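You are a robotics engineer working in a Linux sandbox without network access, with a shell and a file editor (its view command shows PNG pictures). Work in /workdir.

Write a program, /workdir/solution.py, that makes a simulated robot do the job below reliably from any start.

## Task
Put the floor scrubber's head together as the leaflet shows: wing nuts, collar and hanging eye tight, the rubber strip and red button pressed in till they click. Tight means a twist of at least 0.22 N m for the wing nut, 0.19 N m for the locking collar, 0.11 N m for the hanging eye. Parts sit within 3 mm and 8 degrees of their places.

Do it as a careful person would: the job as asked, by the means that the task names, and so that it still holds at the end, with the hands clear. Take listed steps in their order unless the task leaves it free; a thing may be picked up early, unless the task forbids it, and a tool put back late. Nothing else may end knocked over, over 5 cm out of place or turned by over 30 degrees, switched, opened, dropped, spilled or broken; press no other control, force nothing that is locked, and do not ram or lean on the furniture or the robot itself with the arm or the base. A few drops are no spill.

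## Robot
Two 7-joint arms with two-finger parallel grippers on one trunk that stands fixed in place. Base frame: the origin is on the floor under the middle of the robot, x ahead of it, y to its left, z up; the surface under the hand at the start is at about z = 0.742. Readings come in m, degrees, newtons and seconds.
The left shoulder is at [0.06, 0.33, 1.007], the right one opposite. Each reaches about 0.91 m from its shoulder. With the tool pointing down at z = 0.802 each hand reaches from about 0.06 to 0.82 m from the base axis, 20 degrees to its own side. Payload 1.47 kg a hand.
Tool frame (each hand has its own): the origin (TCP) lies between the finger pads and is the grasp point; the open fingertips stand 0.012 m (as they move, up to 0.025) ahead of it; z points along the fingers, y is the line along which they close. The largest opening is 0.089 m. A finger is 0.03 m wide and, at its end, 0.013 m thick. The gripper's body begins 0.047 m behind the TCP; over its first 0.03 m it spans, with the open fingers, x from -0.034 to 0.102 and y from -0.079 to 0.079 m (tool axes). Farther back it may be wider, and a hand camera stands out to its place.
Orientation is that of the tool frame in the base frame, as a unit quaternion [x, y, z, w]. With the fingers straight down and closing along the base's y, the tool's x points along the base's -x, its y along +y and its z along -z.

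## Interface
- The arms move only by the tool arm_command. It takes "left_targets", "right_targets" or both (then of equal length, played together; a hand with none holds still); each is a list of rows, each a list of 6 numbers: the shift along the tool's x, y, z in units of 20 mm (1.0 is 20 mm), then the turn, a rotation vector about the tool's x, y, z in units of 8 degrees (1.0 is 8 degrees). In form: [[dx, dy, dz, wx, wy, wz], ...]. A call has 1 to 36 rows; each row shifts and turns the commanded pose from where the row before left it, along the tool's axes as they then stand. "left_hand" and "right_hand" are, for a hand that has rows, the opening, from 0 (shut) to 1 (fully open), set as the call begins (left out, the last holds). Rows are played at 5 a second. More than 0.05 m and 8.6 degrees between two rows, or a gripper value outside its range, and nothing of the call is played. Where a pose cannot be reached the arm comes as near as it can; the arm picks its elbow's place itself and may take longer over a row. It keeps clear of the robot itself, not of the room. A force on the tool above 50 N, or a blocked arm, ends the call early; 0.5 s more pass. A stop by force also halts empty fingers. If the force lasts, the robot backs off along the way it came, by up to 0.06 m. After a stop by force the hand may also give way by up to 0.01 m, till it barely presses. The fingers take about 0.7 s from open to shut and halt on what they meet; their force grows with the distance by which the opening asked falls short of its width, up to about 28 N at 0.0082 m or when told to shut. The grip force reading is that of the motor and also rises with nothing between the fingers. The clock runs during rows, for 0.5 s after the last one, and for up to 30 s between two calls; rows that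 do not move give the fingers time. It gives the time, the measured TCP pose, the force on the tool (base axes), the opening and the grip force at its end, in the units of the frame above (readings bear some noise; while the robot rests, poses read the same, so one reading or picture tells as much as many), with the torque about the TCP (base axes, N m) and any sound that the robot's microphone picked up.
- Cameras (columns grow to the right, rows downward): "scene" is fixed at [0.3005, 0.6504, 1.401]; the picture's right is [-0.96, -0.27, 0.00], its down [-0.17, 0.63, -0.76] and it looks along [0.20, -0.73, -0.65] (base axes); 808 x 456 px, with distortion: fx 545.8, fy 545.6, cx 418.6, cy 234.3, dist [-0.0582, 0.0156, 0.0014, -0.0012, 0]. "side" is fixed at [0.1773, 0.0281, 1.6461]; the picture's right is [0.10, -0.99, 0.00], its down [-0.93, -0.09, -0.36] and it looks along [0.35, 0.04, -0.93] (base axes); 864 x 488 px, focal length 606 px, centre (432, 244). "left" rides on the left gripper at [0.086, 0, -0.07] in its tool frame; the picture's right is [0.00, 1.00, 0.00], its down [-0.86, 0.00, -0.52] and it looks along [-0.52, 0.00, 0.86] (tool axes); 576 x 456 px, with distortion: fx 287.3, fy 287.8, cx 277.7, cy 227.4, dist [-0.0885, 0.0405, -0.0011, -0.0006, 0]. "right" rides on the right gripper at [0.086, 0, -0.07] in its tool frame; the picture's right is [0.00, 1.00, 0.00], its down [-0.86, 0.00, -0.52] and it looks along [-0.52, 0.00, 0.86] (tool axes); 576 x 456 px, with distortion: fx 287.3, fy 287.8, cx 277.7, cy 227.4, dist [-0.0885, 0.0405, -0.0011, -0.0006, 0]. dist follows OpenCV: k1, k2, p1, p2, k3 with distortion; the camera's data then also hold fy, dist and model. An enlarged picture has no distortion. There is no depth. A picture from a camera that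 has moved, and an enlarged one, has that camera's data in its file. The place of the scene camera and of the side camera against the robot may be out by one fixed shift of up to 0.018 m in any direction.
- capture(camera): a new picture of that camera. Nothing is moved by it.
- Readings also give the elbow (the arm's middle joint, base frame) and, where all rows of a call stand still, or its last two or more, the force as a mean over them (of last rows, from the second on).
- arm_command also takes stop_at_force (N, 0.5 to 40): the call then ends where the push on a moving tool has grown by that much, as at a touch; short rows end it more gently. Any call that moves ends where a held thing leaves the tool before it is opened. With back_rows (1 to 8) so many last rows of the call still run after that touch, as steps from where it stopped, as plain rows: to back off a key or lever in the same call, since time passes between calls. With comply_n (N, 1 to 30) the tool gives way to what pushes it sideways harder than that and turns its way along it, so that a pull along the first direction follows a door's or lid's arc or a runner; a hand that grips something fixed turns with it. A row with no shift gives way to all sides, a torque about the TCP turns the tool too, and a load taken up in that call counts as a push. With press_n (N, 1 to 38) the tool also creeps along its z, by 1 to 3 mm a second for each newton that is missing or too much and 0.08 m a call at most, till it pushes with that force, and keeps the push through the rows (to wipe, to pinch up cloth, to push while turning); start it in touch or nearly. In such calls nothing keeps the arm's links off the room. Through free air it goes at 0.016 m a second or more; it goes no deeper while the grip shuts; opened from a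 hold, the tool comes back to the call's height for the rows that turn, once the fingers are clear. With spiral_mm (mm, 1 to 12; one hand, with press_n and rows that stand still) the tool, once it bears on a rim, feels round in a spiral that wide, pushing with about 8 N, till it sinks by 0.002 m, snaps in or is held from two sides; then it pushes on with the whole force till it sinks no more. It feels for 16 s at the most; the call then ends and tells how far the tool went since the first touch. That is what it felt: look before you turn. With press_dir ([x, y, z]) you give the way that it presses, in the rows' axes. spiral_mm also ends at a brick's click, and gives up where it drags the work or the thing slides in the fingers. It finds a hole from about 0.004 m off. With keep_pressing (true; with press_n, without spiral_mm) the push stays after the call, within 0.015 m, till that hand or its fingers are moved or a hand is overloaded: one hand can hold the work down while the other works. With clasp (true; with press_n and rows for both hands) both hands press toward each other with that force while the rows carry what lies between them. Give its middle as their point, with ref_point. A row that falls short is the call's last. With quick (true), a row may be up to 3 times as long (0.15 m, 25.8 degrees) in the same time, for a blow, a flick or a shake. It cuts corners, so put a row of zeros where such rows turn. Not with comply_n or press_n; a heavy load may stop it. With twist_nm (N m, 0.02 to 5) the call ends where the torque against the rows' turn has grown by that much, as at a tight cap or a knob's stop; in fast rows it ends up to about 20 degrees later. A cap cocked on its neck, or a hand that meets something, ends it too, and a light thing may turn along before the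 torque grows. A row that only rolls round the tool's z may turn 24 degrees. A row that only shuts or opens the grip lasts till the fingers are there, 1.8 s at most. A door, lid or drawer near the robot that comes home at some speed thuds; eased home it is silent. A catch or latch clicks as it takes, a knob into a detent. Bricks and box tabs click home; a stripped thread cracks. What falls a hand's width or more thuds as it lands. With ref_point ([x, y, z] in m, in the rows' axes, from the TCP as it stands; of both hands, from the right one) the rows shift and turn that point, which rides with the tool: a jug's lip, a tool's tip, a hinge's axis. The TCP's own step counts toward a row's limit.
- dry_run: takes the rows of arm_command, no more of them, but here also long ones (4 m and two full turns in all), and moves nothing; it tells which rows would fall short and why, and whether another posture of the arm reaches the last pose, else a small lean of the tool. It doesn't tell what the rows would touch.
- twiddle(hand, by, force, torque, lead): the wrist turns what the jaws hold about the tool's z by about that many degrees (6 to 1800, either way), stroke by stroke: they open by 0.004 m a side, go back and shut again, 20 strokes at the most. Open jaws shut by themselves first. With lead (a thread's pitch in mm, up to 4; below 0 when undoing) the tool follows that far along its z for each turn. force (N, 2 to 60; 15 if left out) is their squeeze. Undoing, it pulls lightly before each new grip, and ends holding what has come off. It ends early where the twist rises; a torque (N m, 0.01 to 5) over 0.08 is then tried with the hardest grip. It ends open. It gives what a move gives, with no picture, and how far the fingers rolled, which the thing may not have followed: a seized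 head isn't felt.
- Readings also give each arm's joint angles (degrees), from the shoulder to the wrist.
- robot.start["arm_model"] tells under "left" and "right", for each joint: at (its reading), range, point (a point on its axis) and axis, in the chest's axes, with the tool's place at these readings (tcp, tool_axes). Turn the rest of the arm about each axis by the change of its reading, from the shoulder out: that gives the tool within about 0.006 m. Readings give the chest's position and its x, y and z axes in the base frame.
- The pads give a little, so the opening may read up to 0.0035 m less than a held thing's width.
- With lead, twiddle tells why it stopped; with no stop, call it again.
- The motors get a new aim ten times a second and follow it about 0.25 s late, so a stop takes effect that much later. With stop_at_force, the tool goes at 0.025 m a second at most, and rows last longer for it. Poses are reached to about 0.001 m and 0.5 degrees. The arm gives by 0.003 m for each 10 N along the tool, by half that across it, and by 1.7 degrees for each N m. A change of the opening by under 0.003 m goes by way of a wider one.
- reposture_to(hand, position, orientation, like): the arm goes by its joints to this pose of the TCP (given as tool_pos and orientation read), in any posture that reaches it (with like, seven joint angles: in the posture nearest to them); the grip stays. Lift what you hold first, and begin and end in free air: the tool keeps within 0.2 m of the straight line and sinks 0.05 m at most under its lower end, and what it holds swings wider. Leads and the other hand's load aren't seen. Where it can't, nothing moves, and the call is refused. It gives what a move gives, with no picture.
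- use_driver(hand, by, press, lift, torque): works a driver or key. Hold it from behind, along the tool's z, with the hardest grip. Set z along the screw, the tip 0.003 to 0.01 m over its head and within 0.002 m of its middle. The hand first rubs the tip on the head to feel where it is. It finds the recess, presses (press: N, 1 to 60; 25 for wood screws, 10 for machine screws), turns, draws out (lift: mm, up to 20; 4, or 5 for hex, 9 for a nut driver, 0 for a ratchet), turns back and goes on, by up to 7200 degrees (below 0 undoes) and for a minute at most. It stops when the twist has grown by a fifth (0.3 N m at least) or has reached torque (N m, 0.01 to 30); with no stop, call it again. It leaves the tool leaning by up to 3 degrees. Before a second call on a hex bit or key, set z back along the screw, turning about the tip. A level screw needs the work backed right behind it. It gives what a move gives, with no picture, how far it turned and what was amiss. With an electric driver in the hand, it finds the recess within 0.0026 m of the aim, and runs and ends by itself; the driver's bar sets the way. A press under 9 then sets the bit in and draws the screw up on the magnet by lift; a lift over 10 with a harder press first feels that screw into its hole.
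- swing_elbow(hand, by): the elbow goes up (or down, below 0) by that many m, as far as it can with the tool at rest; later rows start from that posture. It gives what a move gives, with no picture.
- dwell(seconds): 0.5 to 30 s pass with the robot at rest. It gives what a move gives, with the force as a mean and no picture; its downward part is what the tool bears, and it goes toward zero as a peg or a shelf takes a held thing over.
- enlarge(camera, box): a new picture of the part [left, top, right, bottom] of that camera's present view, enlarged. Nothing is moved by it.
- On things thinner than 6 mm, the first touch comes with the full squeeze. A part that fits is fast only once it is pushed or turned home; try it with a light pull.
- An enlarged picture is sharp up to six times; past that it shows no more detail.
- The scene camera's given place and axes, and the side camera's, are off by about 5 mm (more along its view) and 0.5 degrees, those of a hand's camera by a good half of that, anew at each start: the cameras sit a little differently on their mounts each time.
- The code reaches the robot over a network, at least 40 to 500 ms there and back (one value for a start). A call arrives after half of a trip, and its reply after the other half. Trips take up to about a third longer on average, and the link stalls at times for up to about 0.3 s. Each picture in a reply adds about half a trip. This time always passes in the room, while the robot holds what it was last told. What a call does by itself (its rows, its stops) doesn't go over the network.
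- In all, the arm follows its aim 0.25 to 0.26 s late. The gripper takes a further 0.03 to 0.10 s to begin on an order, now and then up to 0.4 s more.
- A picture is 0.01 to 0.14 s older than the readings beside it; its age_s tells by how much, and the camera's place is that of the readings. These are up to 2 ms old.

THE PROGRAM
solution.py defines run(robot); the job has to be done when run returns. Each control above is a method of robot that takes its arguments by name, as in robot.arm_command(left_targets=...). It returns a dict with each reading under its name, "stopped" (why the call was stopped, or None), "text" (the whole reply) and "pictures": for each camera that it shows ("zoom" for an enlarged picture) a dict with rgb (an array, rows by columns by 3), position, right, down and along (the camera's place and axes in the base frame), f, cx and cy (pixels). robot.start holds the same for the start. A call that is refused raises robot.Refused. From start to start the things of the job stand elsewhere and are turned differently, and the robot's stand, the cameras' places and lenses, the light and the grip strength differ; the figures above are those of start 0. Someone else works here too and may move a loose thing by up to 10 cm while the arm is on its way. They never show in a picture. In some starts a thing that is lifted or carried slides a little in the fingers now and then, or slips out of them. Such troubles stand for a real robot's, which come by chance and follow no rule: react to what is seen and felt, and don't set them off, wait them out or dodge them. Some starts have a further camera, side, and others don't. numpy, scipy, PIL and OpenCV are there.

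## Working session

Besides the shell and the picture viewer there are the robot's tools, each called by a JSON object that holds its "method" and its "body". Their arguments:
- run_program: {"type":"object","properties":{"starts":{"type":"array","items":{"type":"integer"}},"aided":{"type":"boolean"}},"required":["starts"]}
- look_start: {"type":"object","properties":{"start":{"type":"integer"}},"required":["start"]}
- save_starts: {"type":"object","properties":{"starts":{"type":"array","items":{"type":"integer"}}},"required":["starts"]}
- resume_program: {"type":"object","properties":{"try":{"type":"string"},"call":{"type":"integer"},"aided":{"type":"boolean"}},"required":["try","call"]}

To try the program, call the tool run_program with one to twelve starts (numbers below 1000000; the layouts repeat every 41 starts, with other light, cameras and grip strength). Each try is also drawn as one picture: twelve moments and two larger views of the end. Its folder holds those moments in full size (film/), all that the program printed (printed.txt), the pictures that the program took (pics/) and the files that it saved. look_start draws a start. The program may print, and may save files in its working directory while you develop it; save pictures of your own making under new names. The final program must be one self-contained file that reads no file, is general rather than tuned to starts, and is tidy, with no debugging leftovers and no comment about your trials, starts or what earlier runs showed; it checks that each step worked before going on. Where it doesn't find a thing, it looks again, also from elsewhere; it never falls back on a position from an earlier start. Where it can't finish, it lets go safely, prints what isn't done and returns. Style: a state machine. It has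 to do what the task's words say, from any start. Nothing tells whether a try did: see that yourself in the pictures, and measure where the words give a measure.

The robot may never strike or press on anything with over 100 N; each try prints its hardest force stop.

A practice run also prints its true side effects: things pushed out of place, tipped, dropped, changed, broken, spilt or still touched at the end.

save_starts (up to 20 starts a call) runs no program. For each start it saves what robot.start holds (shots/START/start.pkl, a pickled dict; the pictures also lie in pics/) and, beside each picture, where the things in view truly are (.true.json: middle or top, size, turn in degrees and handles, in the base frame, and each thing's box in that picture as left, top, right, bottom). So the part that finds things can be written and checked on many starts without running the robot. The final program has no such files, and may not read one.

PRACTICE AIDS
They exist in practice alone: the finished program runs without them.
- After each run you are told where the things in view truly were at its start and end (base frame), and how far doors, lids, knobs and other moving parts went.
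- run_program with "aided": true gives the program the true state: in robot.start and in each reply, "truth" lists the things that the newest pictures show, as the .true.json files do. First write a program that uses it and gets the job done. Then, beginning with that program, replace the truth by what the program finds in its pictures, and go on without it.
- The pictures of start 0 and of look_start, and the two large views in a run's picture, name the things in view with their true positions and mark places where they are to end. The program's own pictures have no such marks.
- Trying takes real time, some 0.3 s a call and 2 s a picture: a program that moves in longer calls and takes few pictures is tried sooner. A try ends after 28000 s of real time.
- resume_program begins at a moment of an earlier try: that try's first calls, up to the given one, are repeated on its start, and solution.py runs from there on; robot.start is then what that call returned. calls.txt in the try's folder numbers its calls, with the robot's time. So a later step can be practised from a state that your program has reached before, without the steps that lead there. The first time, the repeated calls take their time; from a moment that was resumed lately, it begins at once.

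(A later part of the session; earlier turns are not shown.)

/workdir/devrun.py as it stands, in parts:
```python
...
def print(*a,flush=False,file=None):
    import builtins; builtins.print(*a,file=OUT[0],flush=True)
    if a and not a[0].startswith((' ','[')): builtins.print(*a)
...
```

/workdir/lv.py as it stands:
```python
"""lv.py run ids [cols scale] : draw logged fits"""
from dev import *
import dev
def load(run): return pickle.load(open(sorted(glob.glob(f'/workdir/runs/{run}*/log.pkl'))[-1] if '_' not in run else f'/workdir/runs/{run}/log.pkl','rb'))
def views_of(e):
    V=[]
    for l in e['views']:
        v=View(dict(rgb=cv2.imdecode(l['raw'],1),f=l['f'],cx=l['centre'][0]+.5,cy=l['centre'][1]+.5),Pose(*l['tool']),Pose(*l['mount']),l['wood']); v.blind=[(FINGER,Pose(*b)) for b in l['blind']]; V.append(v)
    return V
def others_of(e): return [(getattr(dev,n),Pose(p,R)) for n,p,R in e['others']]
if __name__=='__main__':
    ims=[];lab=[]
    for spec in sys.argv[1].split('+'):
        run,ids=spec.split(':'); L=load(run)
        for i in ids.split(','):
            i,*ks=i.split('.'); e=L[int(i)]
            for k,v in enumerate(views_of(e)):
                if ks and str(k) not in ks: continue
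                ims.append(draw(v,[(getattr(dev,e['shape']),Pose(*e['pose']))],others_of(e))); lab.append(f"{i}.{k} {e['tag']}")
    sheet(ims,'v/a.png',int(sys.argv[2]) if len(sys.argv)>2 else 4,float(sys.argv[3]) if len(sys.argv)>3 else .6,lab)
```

```bash
cd /workdir && python lv.py 031_start27:62,64,66,74+031_start17:67 4 .7; grep -n -A12 "LOOK hanging eye" runs/031_start27/dev.txt | head -60 | cut -c1-200; grep -n -A12 "LOOK hanging eye" runs/031_start17/dev.txt | head -24 | cut -c1-200
```

```text
190:[1002s real 1987 sim 962 c472] LOOK hanging eye
191-      part #62 q0.71 [ 539.74 -272.33  751.34] yaw 176.8 tilt 98.7 err[-0.26 -0.5  -0.39] tt99
192-[1013s real 1999 sim 968 c476] PLAN hanging eye
193-[1013s real 2013 sim 968 c477] PICK hanging eye
194-      right cost 13.8 w36.0 point in tool [-5.    0.   21.76] lean 99 picklean 0 spin -9 (0, 0) side None
195-      feel 3 free off [ 0.06 -0.9  -0.34] F [-0.4 -0.5  0.3] 
196-      feel 2.5 free off [ 0.46 -0.6   0.36] F [-0.6  0.   0.5] 
197-      grip w 15.6 ff 27.2
198-      left j [-18.5  11.3  -2.6  91.2   0.6  77.3  -0.6] p [ 561.7  520.7 1039.2] aimgap 0.2 F [ 0.5  0.5 -0.1]
199-      right j [  9.1  21.6  -0.6 123.2   0.5  34.3   8.1] p [ 551.7 -256.9  779.6] aimgap 11.1 F [ 3.1 -3.6 12.6]
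200-hanging eye, pick: the fingers did not close on it as expected
201-[1035s real 2019 sim 973 c482] RECOVER hanging eye
202-[1039s real 2021 sim 975 c484] SURVEY hanging eye
--
210:[1078s real 2126 sim 1006 c511] LOOK hanging eye
211-      part #64 q0.69 [ 546.14 -267.12  751.44] yaw -166.1 tilt 98.7 err[-0.14 -0.78 -0.29] tt99
212-[1118s real 2150 sim 1022 c515] PLAN hanging eye
213-[1118s real 2163 sim 1022 c516] PICK hanging eye
214-      right cost 19.4 w35.6 point in tool [-5.    0.   21.79] lean -95 picklean 16 spin -9 (0, 0) side None
215-      feel 3 free off [ 0.03 -0.01 -0.86] F [0.7 0.3 0.2] 
216-      feel 2.5 free off [ 0.33 -0.91  0.54] F [-0.4  0.4  0.6] 
217-      grip w 5.0 ff 26.9
218-      left j [-11.1  11.4 -11.1  91.2   2.3  77.6  -1.5] p [ 560.4  520.3 1039. ] aimgap 0.3 F [ 0.4 -0.1 -0.3]
219-      right j [  8.8  17.5  -0.4 138.3 -14.3   8.3  22.3] p [ 542.  -249.3  773. ] aimgap 2.0 F [-1.   3.4  3. ]
220-hanging eye, pick: the fingers did not close on it as expected
221-[1138s real 2171 sim 1029 c521] RECOVER hanging eye
222-[1142s real 2173 sim 1032 c524] SURVEY hanging eye
--
230:[1182s real 2289 sim 1066 c551] LOOK hanging eye
231-      part #66 q0.28 [ 570.34 -247.59  743.85] yaw 0.1 tilt 9.6 err[3.62 0.12 3.67] tt112
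232-      left j [-19.4  11.2  -1.5  91.1   0.1  77.8  -0.2] p [ 560.2  520.2 1040. ] aimgap 0.1 F [-0.2 -1.4  0.1]
233-      right j [ -6.8  18.   15.1 118.1  -6.8  44.5 -86.2] p [ 564.9 -262.7  833.9] aimgap 0.4 F [ 0.1 -0.3  0. ]
234-hanging eye, look: it is not where it was seen
235-[1222s real 2323 sim 1084 c555] RECOVER hanging eye
236-[1232s real 2327 sim 1088 c557] SURVEY hanging eye
237-[1273s real 2398 sim 1126 c587] SORT hanging eye
238-      STRIP #67 q0.51 moved [-0.44 -0.61] 0.16
239-      hanging eye [ 577.19 -249.49  748.28] yaw -64.2 tilt 93.5 err[ -3.1   -8.24 -10.83] tt112
240-      red button [528.3    1.01 745.29] yaw 5.8 tilt 0.0 err[0.3  0.01 1.29] tt0
241-      rubber strip [660.41  40.09 744.  ] yaw 90.0 tilt 0.0 err[0.41 0.09 0.  ] tt0
242-[1273s real 2458 sim 1126 c587] CHOOSE hanging eye
243:[1273s real 2458 sim 1126 c587] LOOK hanging eye
244-      part #68 q0.22 [ 566.84 -251.53  743.41] yaw 177.1 tilt 10.2 err[ 4.86 -0.06  3.19] tt112
245-      left j [-11.4  11.3 -10.7  91.    2.2  77.8  -1.4] p [ 560.6  520.2 1041.5] aimgap 0.4 F [-0.6 -0.1  0.8]
246-      right j [ 16.5  19.5  -7.5 118.7   4.1  42.  102.8] p [ 562.3 -247.4  816.2] aimgap 0.1 F [-0.2  0.7 -0.3]
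247-hanging eye, look: it is not where it was seen
248-[1314s real 2491 sim 1148 c591] RECOVER hanging eye
249-[1324s real 2495 sim 1152 c593] SURVEY hanging eye
250-      reposture_to right [ -7.4  11.1 -14.9] [-20.5  11.   -0.1]
251-      reposture_to left [ -6.8  11.  -16.1] [-20.7  11.   -0.3]
252-[1365s real 2575 sim 1185 c621] SORT hanging eye
253-      STRIP #69 q0.49 moved [-0.04 -0.88] 0.11
254-      hanging eye [ 560.56 -248.76  744.7 ] yaw -4.0 tilt 4.7 err[-2.42  1.32  4.71] tt112
255-      red button [528.53   1.27 744.86] yaw -4.1 tilt 0.0 err[0.53 0.27 0.86] tt0
--
258:[1365s real 2638 sim 1185 c621] LOOK hanging eye
259-      part #70 q0.20 [ 569.56 -253.23  747.91] yaw 168.1 tilt 18.5 err[6.79 1.38 7.04] tt112
260-      left j [-20.5  11.   -0.4  91.4   0.2  77.5  -0.2] p [ 559.9  520.1 1040. ] aimgap 0.6 F [ 0.9  0.  -0.3]
261-      right j [ 16.3  18.3  -6.1 117.1   3.   44.9 104.1] p [ 564.3 -236.   833.2] aimgap 0.6 F [ 0.2  0.  -0.6]
262-hanging eye, look: it is not where it was seen
204:[1137s real 2065 sim 1051 c498] LOOK hanging eye
205-      part #67 q0.75 [ 511.1  -130.81  739.48] yaw 85.8 tilt 0.0 err[ 0.1   0.19 -1.45] tt0
206-[1152s real 2082 sim 1058 c502] PLAN hanging eye
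207-[1152s real 2084 sim 1058 c503] PICK hanging eye
208-      left cost 2.8 w25.5 point in tool [-0.    0.   18.37] lean 8 picklean 8 spin -139 (180, 0) side 0
209-      reposture_to left [-4.2 32.4 66.3] [41.1 17.6  4.3]
210-      feel 3 free off [-0.23  0.94  0.39] F [-0.5 -0.3 -0.1] 
211-      feel 2.5 free off [ 0.17 -0.16  0.89] F [ 0.1  0.4 -0.1] 
212-      grip w 0.0 ff 22.3
213-      left j [  39.1   52.7    7.4   68.3   -0.7   65.5 -139.9] p [ 513.8 -131.3  782. ] aimgap 0.4 F [-0.6  0.1 -0.5]
214-      right j [-22.   10.6   1.4  92.1  -0.1  77.    0.6] p [ 560.  -518.2 1038.8] aimgap 0.4 F [-0.5  0.2 -0.1]
215-hanging eye, pick: the fingers did not close on it as expected
216-[1177s real 2094 sim 1067 c512] RECOVER hanging eye
--
225:[1217s real 2187 sim 1103 c540] LOOK hanging eye
226-      part #69 q0.68 [ 519.33 -135.26  748.11] yaw 89.4 tilt 100.1 err[-0.87 -0.22 -0.05] tt99
227-[1266s real 2220 sim 1123 c545] PLAN hanging eye
228-[1266s real 2231 sim 1123 c546] PICK hanging eye
229-      right cost 11.2 w36.0 point in tool [ 0.    0.   21.76] lean -100 picklean 0 spin -112 (0, 0) side None
230-      feel 3 free off [-0.24 -0.33 -0.46] F [0.9 0.2 0.6] 
231-      feel 2.5 TOUCH off [-1.04  0.17  0.24] F [ 0.5  0.3 -0.4] 
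232-      grip w 15.5 ff 28.1
233-      left j [-19.1  10.9  -1.9  91.5   0.3  77.4  -0.3] p [ 559.5  519.9 1040.3] aimgap 0.9 F [0.7 0.5 1.4]
234-      right j [ 25.   25.1  -2.4 118.4   0.8  36.1 112.5] p [ 536.5 -132.8  775.2] aimgap 8.6 F [-8.4 -1.1 15.9]
```

View /workdir/v/a.png

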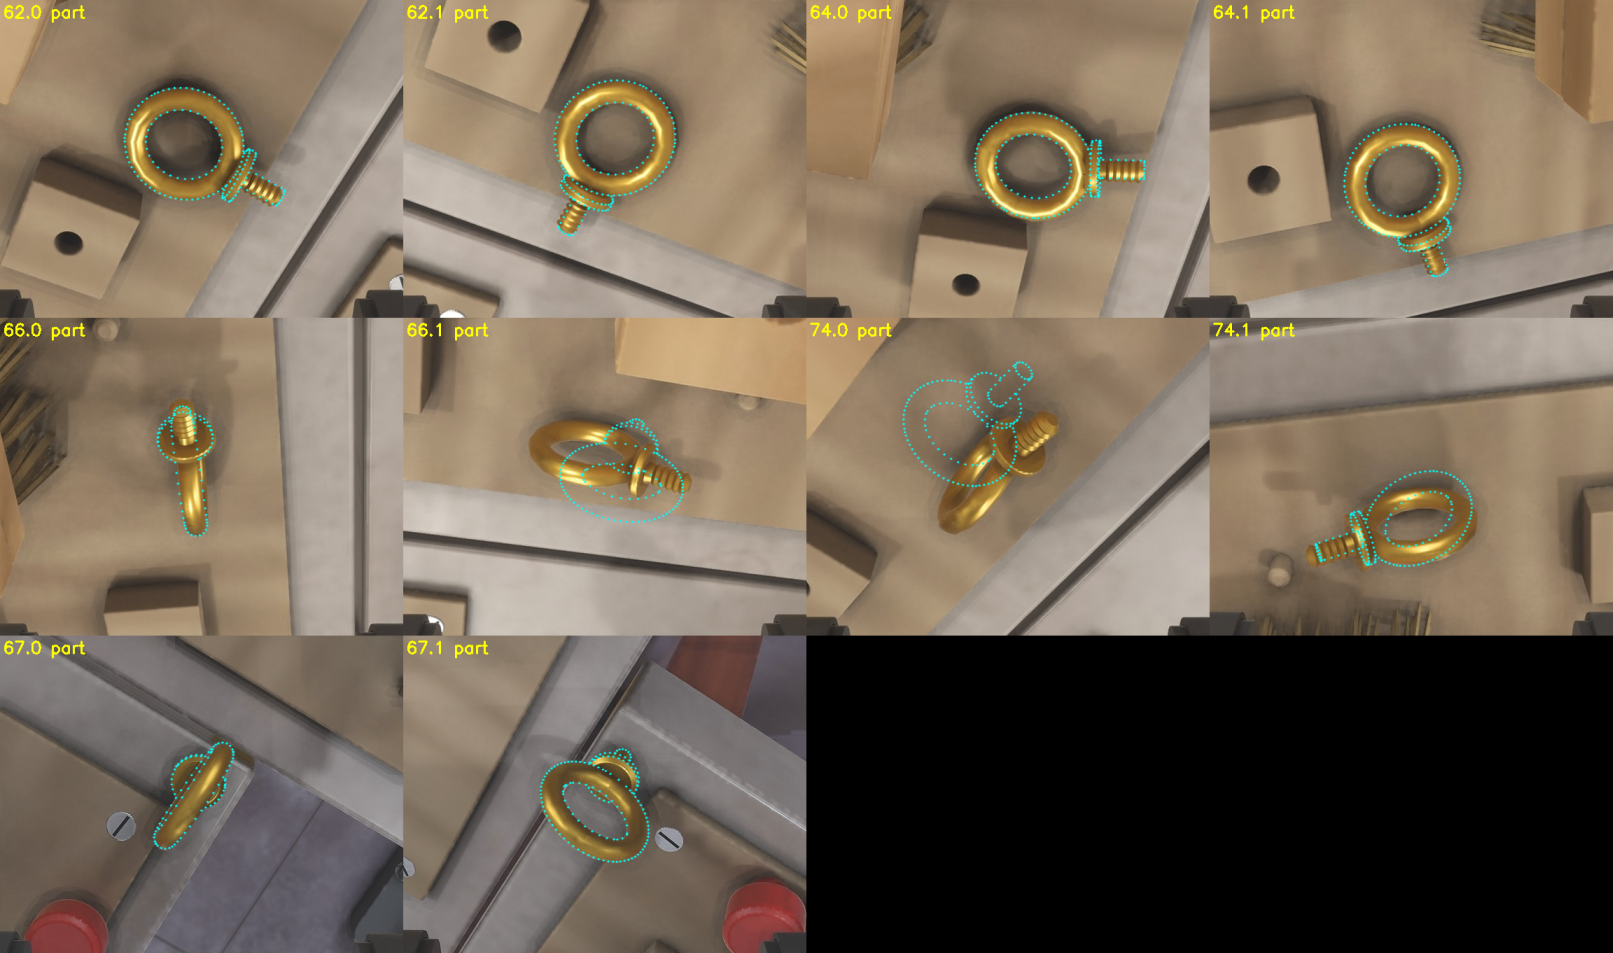

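```bash
cd /workdir && ls runs/031_start17 | head; ls runs/031_start17/pics | wc -l; ls runs/031_start17/pics | tail -5; grep -n "" runs/031_start17/calls.txt | sed -n '500,520p' | cut -c1-260; cat mont.py
```

```text
calls.txt
dev.txt
film
film.png
log.pkl
pics
printed.txt
solution.py
762
995_zoom.png
996_zoom.json
996_zoom.png
997_zoom.json
997_zoom.png
500:500 1147.4 s enlarge
501:501 1152.5 s arm_command
502:502 1152.9 s enlarge
503:503 1157.8 s dry_run
504:504 1160.7 s arm_command
505:505 1163.0 s reposture_to
506:506 1166.4 s arm_command
507:507 1166.8 s enlarge
508:508 1170.0 s arm_command
509:509 1171.4 s arm_command
510:510 1173.7 s arm_command
511:511 1175.1 s arm_command
512:512 1176.6 s arm_command
513:513 1177.9 s arm_command
514:514 1179.6 s arm_command
515:515 1184.0 s arm_command
516:516 1184.3 s enlarge
517:517 1184.9 s enlarge
518:518 1185.5 s enlarge
519:519 1186.2 s enlarge
520:520 1192.2 s arm_command
import sys
from PIL import Image
def mont(files,out,cols=2,scale=1.0):
    ims=[Image.open(f).convert('RGB') for f in files]
    w=max(i.width for i in ims);h=max(i.height for i in ims)
    rows=(len(ims)+cols-1)//cols
    M=Image.new('RGB',(w*cols,h*rows))
    for k,i in enumerate(ims): M.paste(i,((k%cols)*w,(k//cols)*h))
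    if scale!=1: M=M.resize((int(M.width*scale),int(M.height*scale)),Image.LANCZOS)
    M.save(out)
if __name__=='__main__':
    mont(sys.argv[4:],sys.argv[1],int(sys.argv[2]),float(sys.argv[3]))
```

```bash
cd /workdir && ls runs/031_start17/pics | grep png | sort -n | awk 'NR>195 && NR<215' | tr '\n' ' '; python - <<'E'
import json,glob
import numpy as np
for f in sorted(glob.glob('runs/031_start17/pics/*.json'),key=lambda f:int(f.split('/')[-1].split('_')[0])):
    j=json.load(open(f)); n=int(f.split('/')[-1].split('_')[0])
    if 'position' in j and np.linalg.norm(np.array(j['position'])-[.511,-.131,.86])<.13: print(n,j['position'],end='; ')
E
```

```text
613_zoom.png 615_zoom.png 616_zoom.png 617_zoom.png 618_zoom.png 619_zoom.png 620_zoom.png 623_zoom.png 624_zoom.png 625_zoom.png 626_zoom.png 627_zoom.png 628_zoom.png 631_zoom.png 632_zoom.png 633_zoom.png 634_zoom.png 635_zoom.png 636_zoom.png 456 [0.5439, -0.0217, 0.8963]; 547 [0.5193, -0.1662, 0.9132]; 549 [0.4222, -0.1415, 0.8891]; 554 [0.4405, -0.1225, 0.8993]; 590 [0.5442, -0.2064, 0.8845]; 593 [0.4824, -0.0875, 0.8863]; 598 [0.5393, -0.217, 0.8718]; 638 [0.6265, -0.1359, 0.8908]; 640 [0.547, -0.0534, 0.8878]; 645 [0.5471, -0.2258, 0.8765]; 684 [0.6343, -0.1442, 0.8882]; 686 [0.5527, -0.0594, 0.8886]; 692 [0.5531, -0.0488, 0.8695]; 727 [0.6249, -0.148, 0.8916]; 729 [0.5623, -0.06, 0.8826]; 736 [0.5676, -0.201, 0.8956]; 773 [0.6269, -0.1448, 0.8861]; 775 [0.5663, -0.0609, 0.8865]; 779 [0.5559, -0.1186, 0.9136]; 785 [0.5542, -0.1172, 0.914]; 814 [0.5763, -0.2073, 0.8906]; 816 [0.62, -0.1016, 0.8926]; 819 [0.5511, -0.1049, 0.9105]; 824 [0.553, -0.1084, 0.9128]; 901 [0.4551, -0.123, 0.8953]; 903 [0.5739, -0.1332, 0.8997]; 907 [0.6044, -0.0863, 0.8824]; 912 [0.6056, -0.0852, 0.8822]; 
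```

```bash
cd /workdir && P=runs/031_start17/pics; python mont.py v/a.png 3 .8 $P/547_zoom.png $P/549_zoom.png $P/554_zoom.png $P/590_zoom.png $P/593_zoom.png $P/598_zoom.png
```

```text
(no output)
```

View /workdir/v/a.png

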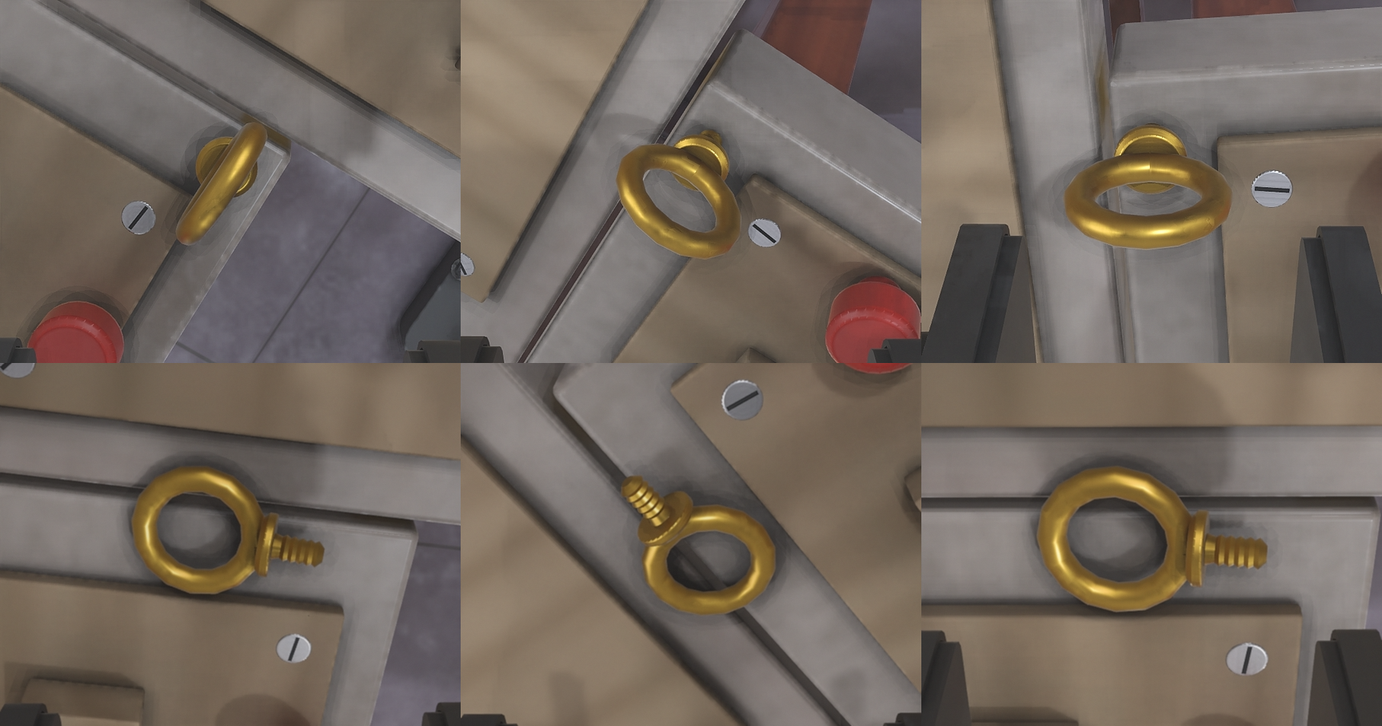

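```bash
cd /workdir && python lv.py 031_start17:71,73,75,77,78,80,83 4 .7; grep -h -A1 "LOOK hanging eye" runs/0{28,30,31}_start*/dev.txt | grep part | cut -c1-150
```

```text
      part #62 q0.63 [ 720.07 -185.33  744.82] yaw 12.0 tilt 0.0 err[ 0.07  0.67 -0.11] tt0
      part #75 q0.71 [ 499.02 -195.3   745.06] yaw 6.3 tilt 0.0 err[ 0.02 -0.3   0.13] tt0
      part #103 q0.60 [ 496.33 -176.63  751.88] yaw -86.8 tilt 98.7 err[ 0.5  -0.63  0.15] tt99
      part #60 q0.63 [539.74 -84.24 752.05] yaw -82.4 tilt 101.7 err[0.22 0.29 0.38] tt101
      part #62 q0.69 [565.43  46.26 751.49] yaw -90.7 tilt 99.2 err[ 0.59  0.27 -0.4 ] tt99
      part #64 q0.66 [563.64  46.8  751.89] yaw -89.2 tilt 99.9 err[-0.15  0.36 -0.22] tt99
      part #63 q0.73 [ 612.41 -160.38  744.31] yaw 81.8 tilt 0.0 err[ 0.41 -0.38 -0.62] tt0
      part #62 q0.73 [ 630.59 -168.71  744.61] yaw 103.2 tilt 0.0 err[-0.41  0.29 -0.32] tt0
      part #60 q0.64 [633.5  -67.26 743.36] yaw 5.6 tilt 0.0 err[ 0.5  -0.26 -1.57] tt0
      part #67 q0.75 [ 511.1  -130.81  739.48] yaw 85.8 tilt 0.0 err[ 0.1   0.19 -1.45] tt0
      part #69 q0.68 [ 519.33 -135.26  748.11] yaw 89.4 tilt 100.1 err[-0.87 -0.22 -0.05] tt99
      part #71 q0.70 [ 527.45 -133.26  747.79] yaw 87.9 tilt 98.8 err[-0.7   0.3   0.01] tt99
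      part #73 q0.65 [ 535.5  -138.58  747.44] yaw 100.4 tilt 98.7 err[-0.94 -0.35 -0.29] tt99
      part #75 q0.63 [ 530.28 -143.4   747.66] yaw 116.4 tilt 98.7 err[-0.72 -0.46 -0.07] tt98
      part #77 q0.55 [ 552.89 -156.2   746.53] yaw 179.0 tilt 95.3 err[ 3.05 -1.21 -0.15] tt99
      part #84 q0.70 [ 550.65 -156.63  748.23] yaw 178.7 tilt 99.5 err[ 0.26 -0.82  0.24] tt99
      part #62 q0.71 [ 539.74 -272.33  751.34] yaw 176.8 tilt 98.7 err[-0.26 -0.5  -0.39] tt99
      part #64 q0.69 [ 546.14 -267.12  751.44] yaw -166.1 tilt 98.7 err[-0.14 -0.78 -0.29] tt99
      part #66 q0.28 [ 570.34 -247.59  743.85] yaw 0.1 tilt 9.6 err[3.62 0.12 3.67] tt112
      part #68 q0.22 [ 566.84 -251.53  743.41] yaw 177.1 tilt 10.2 err[ 4.86 -0.06  3.19] tt112
      part #70 q0.20 [ 569.56 -253.23  747.91] yaw 168.1 tilt 18.5 err[6.79 1.38 7.04] tt112
      part #72 q0.29 [ 570.42 -248.58  748.87] yaw 1.5 tilt 4.7 err[ 7.47 -0.61  8.88] tt112
      part #74 q0.16 [ 582.18 -242.83  753.12] yaw -92.8 tilt 111.0 err[  1.31   5.9  -11.35] tt112
      part #76 q0.26 [ 566.33 -248.3   742.34] yaw 0.5 tilt 7.1 err[ 4.29 -0.37  2.27] tt112
      part #78 q0.30 [ 567.74 -247.17  740.61] yaw -0.3 tilt 7.1 err[2.14 0.26 0.54] tt112
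      part #80 q0.17 [ 555.94 -264.94  755.28] yaw 171.5 tilt 108.1 err[-4.81  0.93 -8.34] tt112
      part #68 q0.73 [ 640.22 -139.49  743.9 ] yaw 36.2 tilt 0.0 err[ 0.22 -0.49 -1.03] tt0
      part #69 q0.65 [ 459.9  -114.81  750.88] yaw 96.4 tilt 98.7 err[-0.35  0.18 -0.85] tt99
      part #71 q0.65 [514.21  -6.67 751.26] yaw -89.8 tilt 99.7 err[ 0.39  0.09 -0.77] tt99grep: runs/028_start*/dev.txt: No such file or directory
```

View /workdir/v/a.png

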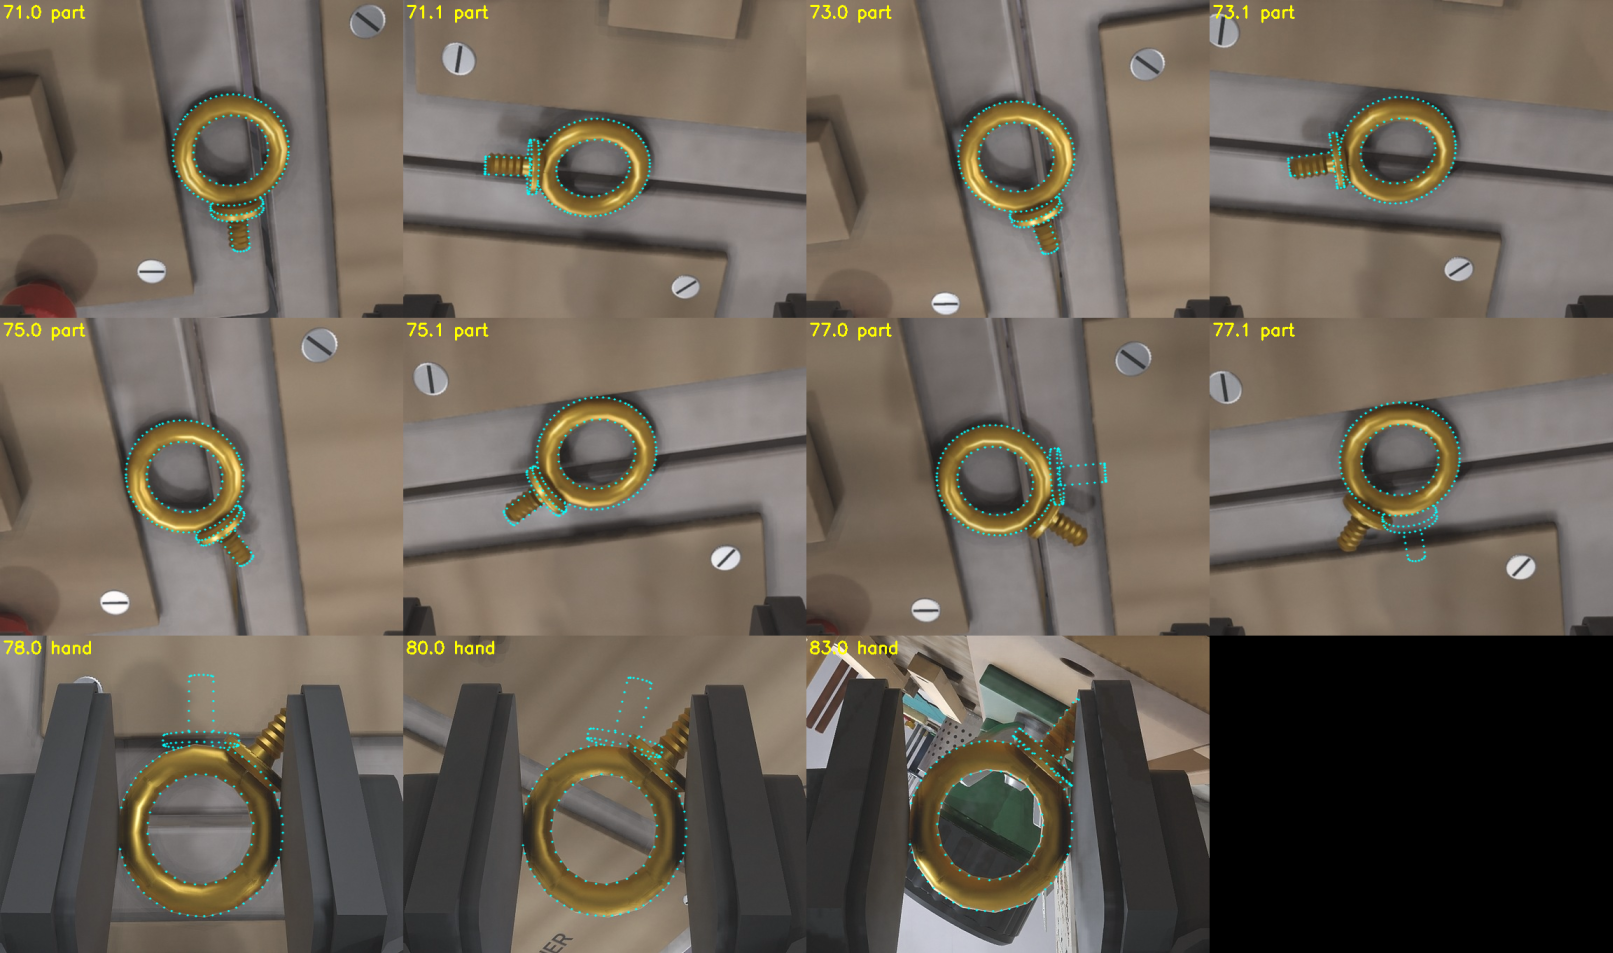

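```bash
cd /workdir && for f in runs/028_start*/printed.txt runs/03*_start*/dev.txt; do echo "== $f"; awk '/^\[/{on=($0 ~ /(PICK|CARRY|INSERT|SET_DOWN) hanging/)} on && /grip w|hand #|cost/' $f | cut -c1-130 | sed 's/  */ /g' | head -14; done 2>/dev/null | head -150
```

```text
== runs/028_start1/printed.txt
 right cost 3.1 w25.5 point in tool [-0. 0. 18.37] lean 8 picklean 8 spin 87 (180, 0) side 0
 grip w 25.5 ff 27.8
 hand #61 q0.60 d[0.5 0.38 0.89] r[-1.06 -0.37 0.07] err[ 0.76 0.24 -0.6 ] tt0
 hand #63 q0.64 d[-0.01 0.07 -0.01] r[ 0.07 -0.02 0.25] err[ 0.62 -0.34 -0.49] tt1
== runs/028_start21/printed.txt
 left cost 23.6 w25.5 point in tool [-12.5 0. 22.37] lean -42 picklean 57 spin 39 (180, 0) side 0
 grip w 25.8 ff 27.5
 hand #93 q0.66 d[ 0.34 -0.08 0.35] r[0.19 0.69 0.03] err[ 0.68 0.69 -0.7 ] tt100
 hand #95 q0.66 d[ 0.09 -0.07 0.06] r[ 0.28 0.47 -0.33] err[-0.41 -0.28 -1.07] tt43
 hand #96 q0.66 d[0.05 0.04 0.01] r[-0.13 0.28 0.24] err[-0.11 -1.19 -0.19] tt2
== runs/028_start26/printed.txt
 left cost 1.0 w25.5 point in tool [ 0. 0. 18.37] lean 0 picklean 0 spin -19 (0, 0) side 0
 grip w 25.5 ff 22.9
 hand #93 q0.42 d[-3.37 -0.44 3.35] r[2.72 2.09 1.69] err[-0.43 3.96 -4.48] tt0
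 hand #95 q0.51 d[ 2.56 -0.57 -3.97] r[ 0.93 -1.86 -2.61] err[ 0.5 1.76 -1.58] tt4
== runs/028_start5/printed.txt
 right cost 1.5 w25.5 point in tool [ 0. 0. 18.37] lean 0 picklean 0 spin 62 (0, 0) side 0
 grip w 25.6 ff 27.8
 hand #61 q0.70 d[-0.09 0.01 -0.08] r[-0.13 -0.53 0.34] err[-0.46 -0.04 -0.28] tt0
 hand #63 q0.69 d[-0.01 0.01 -0.04] r[0.06 0.21 0.02] err[-0.53 -0.31 -0.34] tt1
== runs/030_start16/dev.txt
 right cost 4.4 w25.5 point in tool [-0. 0. 18.37] lean 16 picklean 16 spin 90 (180, 0) side 0
 grip w 25.5 ff 27.2
 hand #63 q0.73 d[ 0.11 -0.33 0.12] r[ 0.15 -0.27 0.47] err[0.13 0.13 0.38] tt0
 hand #65 q0.76 d[-0.02 -0.05 -0.01] r[-0.03 -0.1 0. ] err[-0.14 0.08 0.7 ] tt0
== runs/030_start19/dev.txt
 left cost 0.8 w25.5 point in tool [ 0. 0. 18.37] lean 0 picklean 0 spin -34 (0, 0) side 0
 grip w 25.6 ff 21.6
 hand #76 q0.67 d[0. 0.1 0.03] r[ 0.31 -0.71 -0.35] err[-0.1 -0.07 0.32] tt1
 hand #78 q0.56 d[-0.35 0.04 -0.34] r[ 0.07 0.52 -0.09] err[-0.91 1.17 -0.33] tt5
 hand #80 q0.60 d[-0.04 0.01 -0.04] r[ 0.03 0.05 -0.02] err[-0.78 -0.29 -0.2 ] tt5
 hand #81 q0.58 d[0. 0.01 0.03] r[ 0.03 -0.04 -0.07] err[-0.24 0. -0.22] tt5
 hand #82 q0.59 d[-0.01 0.01 0. ] r[-0.02 -0.01 -0.04] err[ 0.03 0.17 -0.73] tt5
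 hand #84 q0.58 d[-0.02 -0.01 -0.02] r[-0.01 0.06 -0.01] err[-0.46 0.68 0.09] tt5
 hand #85 q0.58 d[0. 0. 0.02] r[ 0.01 -0.02 0.02] err[-0.46 -0.12 0.07] tt5
 hand #86 q0.58 d[-0.01 0. -0.01] r[ 0.1 -0.01 -0.01] err[-0.95 0.29 -0.52] tt5
 hand #88 q0.59 d[-0. 0. 0.] r[0.09 0.11 0.02] err[-0.5 0.08 -0.62] tt4
 hand #89 q0.58 d[-0. 0.01 0.02] r[ 0.03 -0.11 -0.01] err[-0.28 -0.18 -0.23] tt5
 hand #90 q0.60 d[-0.01 -0. -0. ] r[0.07 0.16 0.02] err[ 0.02 -0.26 -0.23] tt4
 hand #92 q0.60 d[-0.01 -0. 0. ] r[0.09 0. 0.02] err[-0.26 0.26 -0.53] tt4
== runs/030_start29/dev.txt
== runs/030_start8/dev.txt
 left cost 5.5 w25.4 point in tool [ 0. 0. 22.38] lean -102 picklean 0 spin 42 (0, 0) side None
 grip w 25.6 ff 28.1
 hand #61 q0.51 d[-0.36 -0.1 -0.35] r[-0.56 -0.75 1.16] err[ 0.26 0.7 -0.5 ] tt100
 left cost 5.6 w25.3 point in tool [ 0. 0. 22.38] lean -99 picklean 0 spin 15 (0, 0) side None
 grip w 25.3 ff 28.0
 hand #63 q0.63 d[-0.06 -0.15 -0.06] r[ 0.53 -0.31 -0.23] err[1.01 0.5 0.07] tt99
 left cost 24.6 w25.5 point in tool [-12.5 0. 22.37] lean -42 picklean 58 spin 34 (180, 0) side 0
 grip w 25.6 ff 28.1
 hand #65 q0.66 d[ 0.2 -0.25 0.34] r[-0.21 -0.02 0.49] err[0.54 0.79 0.23] tt99
 hand #67 q0.60 d[-0.62 0.05 -0.71] r[-2.42 -2. 3.45] err[-0.13 0.38 -0.69] tt41
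 hand #68 q0.63 d[0.02 0.05 0.05] r[-0.25 0.25 0.6 ] err[-0.42 -0.08 -1.14] tt2
 hand #69 q0.65 d[-0.01 -0.05 -0.03] r[ 0.04 -0.05 -0.09] err[-0.33 0.08 -0.7 ] tt1
 hand #70 q0.56 d[ 0.19 -0.19 0.24] r[ 0.08 0.3 -0.07] err[-1.11 -0.25 0.03] tt11
 hand #71 q0.57 d[ 0.01 -0.03 0.04] r[ 0.05 0.01 -0.11] err[-1.32 -0.22 -0.23] tt11
== runs/031_start0/dev.txt
 right cost 1.8 w25.5 point in tool [-0. 0. 18.37] lean 8 picklean 8 spin -25 (0, 0) side 0
 grip w 25.6 ff 28.3
 hand #64 q0.72 d[-0.04 0.02 -0.06] r[ 0.26 -0.4 0.41] err[ 0.02 -0.1 -0.48] tt1
 hand #66 q0.72 d[ 0.03 -0. -0. ] r[-0.21 -0.01 0.1 ] err[ 0.38 -0.14 0.4 ] tt1
== runs/031_start11/dev.txt
 right cost 5.0 w25.5 point in tool [ 0. -0. 19.87] lean 16 picklean 16 spin -3 (0, 0) side 0
 grip w 25.5 ff 27.8
 hand #63 q0.68 d[-0.14 -0.03 -0.12] r[ 0.35 -0.64 -0.07] err[0.03 0.25 0.88] tt0
 hand #65 q0.72 d[ 0.01 -0.02 0.01] r[-0.07 0.1 0.08] err[-0.55 -0.07 0.57] tt1
== runs/031_start12/dev.txt
 left cost 2.3 w25.5 point in tool [ 0. 0. 18.37] lean 0 picklean 0 spin -50 (0, 0) side 0
 grip w 25.7 ff 23.0
 hand #61 q0.68 d[-0.17 -0.13 -0.21] r[ 0.18 -0.25 0.15] err[ 0.24 0.6 -1.07] tt0
 hand #63 q0.66 d[ 0.01 -0.02 -0. ] r[-0.03 0.16 0.12] err[ 0.23 0.49 -0.56] tt0
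== runs/031_start17/dev.txt
 left cost 2.8 w25.5 point in tool [-0. 0. 18.37] lean 8 picklean 8 spin -139 (180, 0) side 0
 grip w 0.0 ff 22.3
 right cost 11.2 w36.0 point in tool [ 0. 0. 21.76] lean -100 picklean 0 spin -112 (0, 0) side None
 grip w 15.5 ff 28.1
 left cost 12.6 w36.1 point in tool [-5. 0. 21.75] lean 99 picklean 0 spin -46 (0, 0) side None
 grip w 13.2 ff 28.2
 right cost 10.4 w35.9 point in tool [ 0. 0. 21.77] lean 99 picklean 0 spin 69 (0, 0) side None
 grip w 11.6 ff 27.9
 right cost 14.5 w35.8 point in tool [-12.5 0. 21.77] lean -95 picklean 16 spin -96 (0, 0) side None
 grip w 13.9 ff 27.9
 left cost 21.6 w25.5 point in tool [-12.5 0. 22.37] lean -42 picklean 53 spin -49 (180, 0) side 0
 grip w 25.6 ff 28.1
 hand #78 q0.52 d[-0.06 -0.15 0.07] r[-0.02 0.93 0.06] err[ 3.54 -2.34 0.56] tt99
 hand #80 q0.52 d[-0.19 -0.07 0.22] r[-10.06 0.45 9.56] err[ 1.95 0.52 -1.08] tt60
== runs/031_start23/dev.txt
 right cost 2.3 w25.5 point in tool [-0. 0. 18.37] lean 8 picklean 8 spin -100 (0, 0) side 0
 grip w 25.3 ff 27.3
 hand #63 q0.70 d[-0.18 0.12 -0.19] r[ 0.13 -0.18 0.2 ] err[-0.07 0.25 -1.19] tt0
 hand #65 q0.70 d[ 0.01 0.03 -0.03] r[ 0.1 -0.01 0.1 ] err[-0.27 -0.27 -0.45] tt0
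== runs/031_start27/dev.txt
 right cost 13.8 w36.0 point in tool [-5. 0. 21.76] lean 99 picklean 0 spin -9 (0, 0) side None
 grip w 15.6 ff 27.2
 right cost 19.4 w35.6 point in tool [-5. 0. 21.79] lean -95 picklean 16 spin -9 (0, 0) side None
 grip w 5.0 ff 26.9
 right cost 1.4 w25.5 point in tool [ 0. 0. 19.87] lean 0 picklean 5 spin -97 (0, 0) side 0
 right cost 2.3 w25.5 point in tool [-5. 0. 18.37] lean 8 picklean 14 spin 81 (180, 0) side 0
== runs/031_start29/dev.txt
 left cost 3.1 w25.5 point in tool [-0. 0. 18.37] lean 8 picklean 8 spin -15 (0, 0) side 0
 grip w 25.4 ff 21.2
 hand #69 q0.72 d[-0.03 -0.19 -0.04] r[ 0.4 -0.49 -0.14] err[-0. 0.26 -0.46] tt0
 hand #71 q0.72 d[ 0. -0.01 0.01] r[-0.04 0.03 0.05] err[ 0.34 -0.33 -1.02] tt1
== runs/031_start9/dev.txt
 left cost 7.5 w25.3 point in tool [-5. -0. 22.38] lean -99 picklean 0 spin -133 (0, 0) side None
 grip w 25.6 ff 24.6
 hand #70 q0.55 d[-0.13 0. -0.13] r[-1.79 0.41 0.43] err[ 0.45 -0.05 -0.13] tt99
 left cost 23.4 w25.5 point in tool [-12.5 0. 22.37] lean -42 picklean 58 spin 39 (180, 0) side 0
 grip w 25.7 ff 25.1
 hand #72 q0.72 d[ 0.28 -0.06 0.23] r[ 0.36 -0.78 -0.32] err[ 0.38 0.25 -0.79] tt99
 hand #74 q0.63 d[ 0.05 -0.03 0.05] r[ 0.13 -0.11 -0.15] err[-0.29 0.37 -0.76] tt41
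 hand #75 q0.65 d[-0.02 -0.01 -0.07] r[ 0.19 -0.89 -0.17] err[-0.36 -0.87 -0.53] tt1
```

```bash
cd /workdir && sed -n '/c252\] SCREW/,/c298\] SCREW/p' runs/031_start17/dev.txt | cut -c1-200; grep -n -B3 -A22 "CALIBRATE" runs/031_start9/dev.txt | head -50 | cut -c1-220
```

```text
[602s real 1384 sim 528 c252] SCREW wing nut
      reposture_to right [ -6.5  12.5 -16.6] [-19.8  11.   -1.2]
      BLOCK #38 q0.81 moved [-0.18  0.14] 0.07
      feel 4 free off [-0.58  0.19  0.7 ] F [-0.6 -0.3 -0.1] 
      BLOCK #39 q0.69 moved [0.47 0.47] -0.10
      feel 4 free off [ 0.28  0.29 -0.4 ] F [-0.1  0.  -0.6] 
      left j [ -25.6   48.2   26.8   90.4   36.1   58.2 -120.4] p [656.9 223.1 801.5] aimgap 0.2 F [-0.7  0.3 -0.1]
      right j [ 18.3  57.8  28.6  55.1 -25.4  72.2 -44.6] p [645.2  42.  839.9] aimgap 2.0 F [-0.1 -0.5  3.6]
      widths [58.1, 12.1, 12.4, 12.4, 12.3, 12.4, 13.1, 2.9]
wing nut, screw: the fingers did not close on it as expected
[693s real 1477 sim 615 c285] RECOVER wing nut
[700s real 1483 sim 621 c289] CHOOSE wing nut
[700s real 1483 sim 621 c289] CHECK wing nut
      BLOCK #40 q0.79 moved [-0.45 -0.04] -0.06
      BLOCK #41 q0.67 moved [ 0.36 -0.45] -0.01
      seated #42 q0.58 [-0.03  0.38  9.37] yaw -1.4 tilt 0.6 err[0.55 0.03 1.12] tt0
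[717s real 1509 sim 632 c298] SCREW wing nut
1-      reposture_to left [ 72.1 -26.8 -56.6] [-17.5  11.1  -3.8]
2-      reposture_to right [ 59.4 -21.1 -20.5] [-16.   11.4  -5.5]
3-[8s real 4 sim 4 c2] SURVEY socket plate
4:[40s real 120 sim 48 c29] CALIBRATE socket plate
5-      GAUGE #0 q0.39 moved [0.03 0.86] 0.47
6-      GAUGE #1 q0.51 moved [-0.15  2.82] 0.70
7-      GAUGE #2 q0.50 moved [ 5.68 -0.66] 0.57
8-      mount d[-0.3  -0.78  5.35] r[-0.22 -0.17  0.02] [0.61, 0.56, 0.64, 0.51, 0.67, 0.5] 3
9-      reposture_to right [ -2.1  11.3 -21.1] [-16.4  11.1  -5.1]
10-      GAUGE #4 q0.33 moved [1.34 1.05] -0.07
11-      left j [ 12.3  20.8  10.6 102.7  -4.6  56.9 -12.7] p [577.6 125.2 893.4] aimgap 0.0 F [ 0.  -0.5 -0.3]
12-      right j [-16.3  11.   -5.1  91.4   1.1  77.5  -0.6] p [ 559.8 -519.8 1040.1] aimgap 0.7 F [-0.4  0.4 -0.4]
13-socket plate, calibrate: the left hand fell short
14-[111s real 205 sim 89 c44] RECOVER socket plate
15-[112s real 206 sim 90 c45] CHOOSE socket plate
16-[112s real 206 sim 90 c45] LOOK socket plate
17-      left j [ 12.2  18.8  10.9  99.8  -4.1  61.8 -13. ] p [577.4 124.7 927. ] aimgap 0.1 F [ 0.   0.6 -0.7]
18-      right j [-16.3  11.   -5.1  91.4   1.1  77.5  -0.6] p [ 559.8 -519.9 1040.1] aimgap 0.6 F [-0.4  0.2 -0.5]
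19-socket plate, look: it was not seen
20-[112s real 206 sim 90 c45] RECOVER socket plate
21-[112s real 206 sim 90 c45] SURVEY socket plate
22:[145s real 347 sim 132 c72] CALIBRATE socket plate
23-      GAUGE #5 q0.71 moved [-1.16 -0.49] 0.68
24-      GAUGE #6 q0.68 moved [-0.83 -0.02] 0.58
25-      GAUGE #7 q0.70 moved [-0.79  0.17] 0.65
26-      mount d[ 0.62 -0.12  5.39] r[-0.09 -0.37 -0.1 ] [0.66, 0.5, 0.59, 0.48, 0.7, 0.54] 8
27-      reposture_to right [ -3.   11.4 -20.3] [-17.2  11.2  -4.1]
28-      GAUGE #9 q0.42 moved [-1.81  1.52] -0.01
29-      GAUGE #10 q0.37 moved [-3.65 -0.31] -0.02
30-      GAUGE #11 q0.37 moved [ 2.43 -1.86] 0.00
31-      mount d[ 1.71 -1.47 -4.69] r[ 0.01 -0.06  0.08] [0.55, 0.35, 0.6, 0.53, 0.67, 0.71] 12
32-      BOARD #13 q0.32 moved [0.22 0.66] 0.17
33-[221s real 520 sim 187 c92] SORT socket plate
34-      STRIP #14 q0.41 moved [-0.19 -2.32] -0.10
35-      socket plate [513.36 181.95 745.31] yaw 88.5 tilt 0.0 err[-0.64 -0.05  1.11] tt0
36-      wing nut [504.97  58.52 744.91] yaw 16.0 tilt 0.0 err[-1.03  0.52  0.66] tt0
37-      wing nut [592.1  -83.4  746.03] yaw 167.9 tilt 0.0 err[ 0.1  -0.4   1.78] tt0
38-      collet [487.51 288.99 745.51] yaw -0.4 tilt 0.0 err[-0.49 -1.01  2.86] tt18
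39-      locking collar [491.04 -32.3  745.55] yaw -0.4 tilt 0.0 err[ 0.04 -0.3   1.55] tt0
40-      hanging eye [ 460.09 -115.28  752.78] yaw 96.6 tilt 98.7 err[-0.17 -0.23  1.04] tt99
41-      red button [ 593.45 -125.01  746.27] yaw 2.3 tilt 0.0 err[-0.55 -0.01  2.27] tt0
42-      rubber strip [659.79 139.73 744.  ] yaw 90.1 tilt 0.0 err[-0.21 -0.27  0.  ] tt0
43-[221s real 933 sim 187 c92] CHOOSE socket plate
44-[221s real 933 sim 187 c92] LOOK socket plate
```

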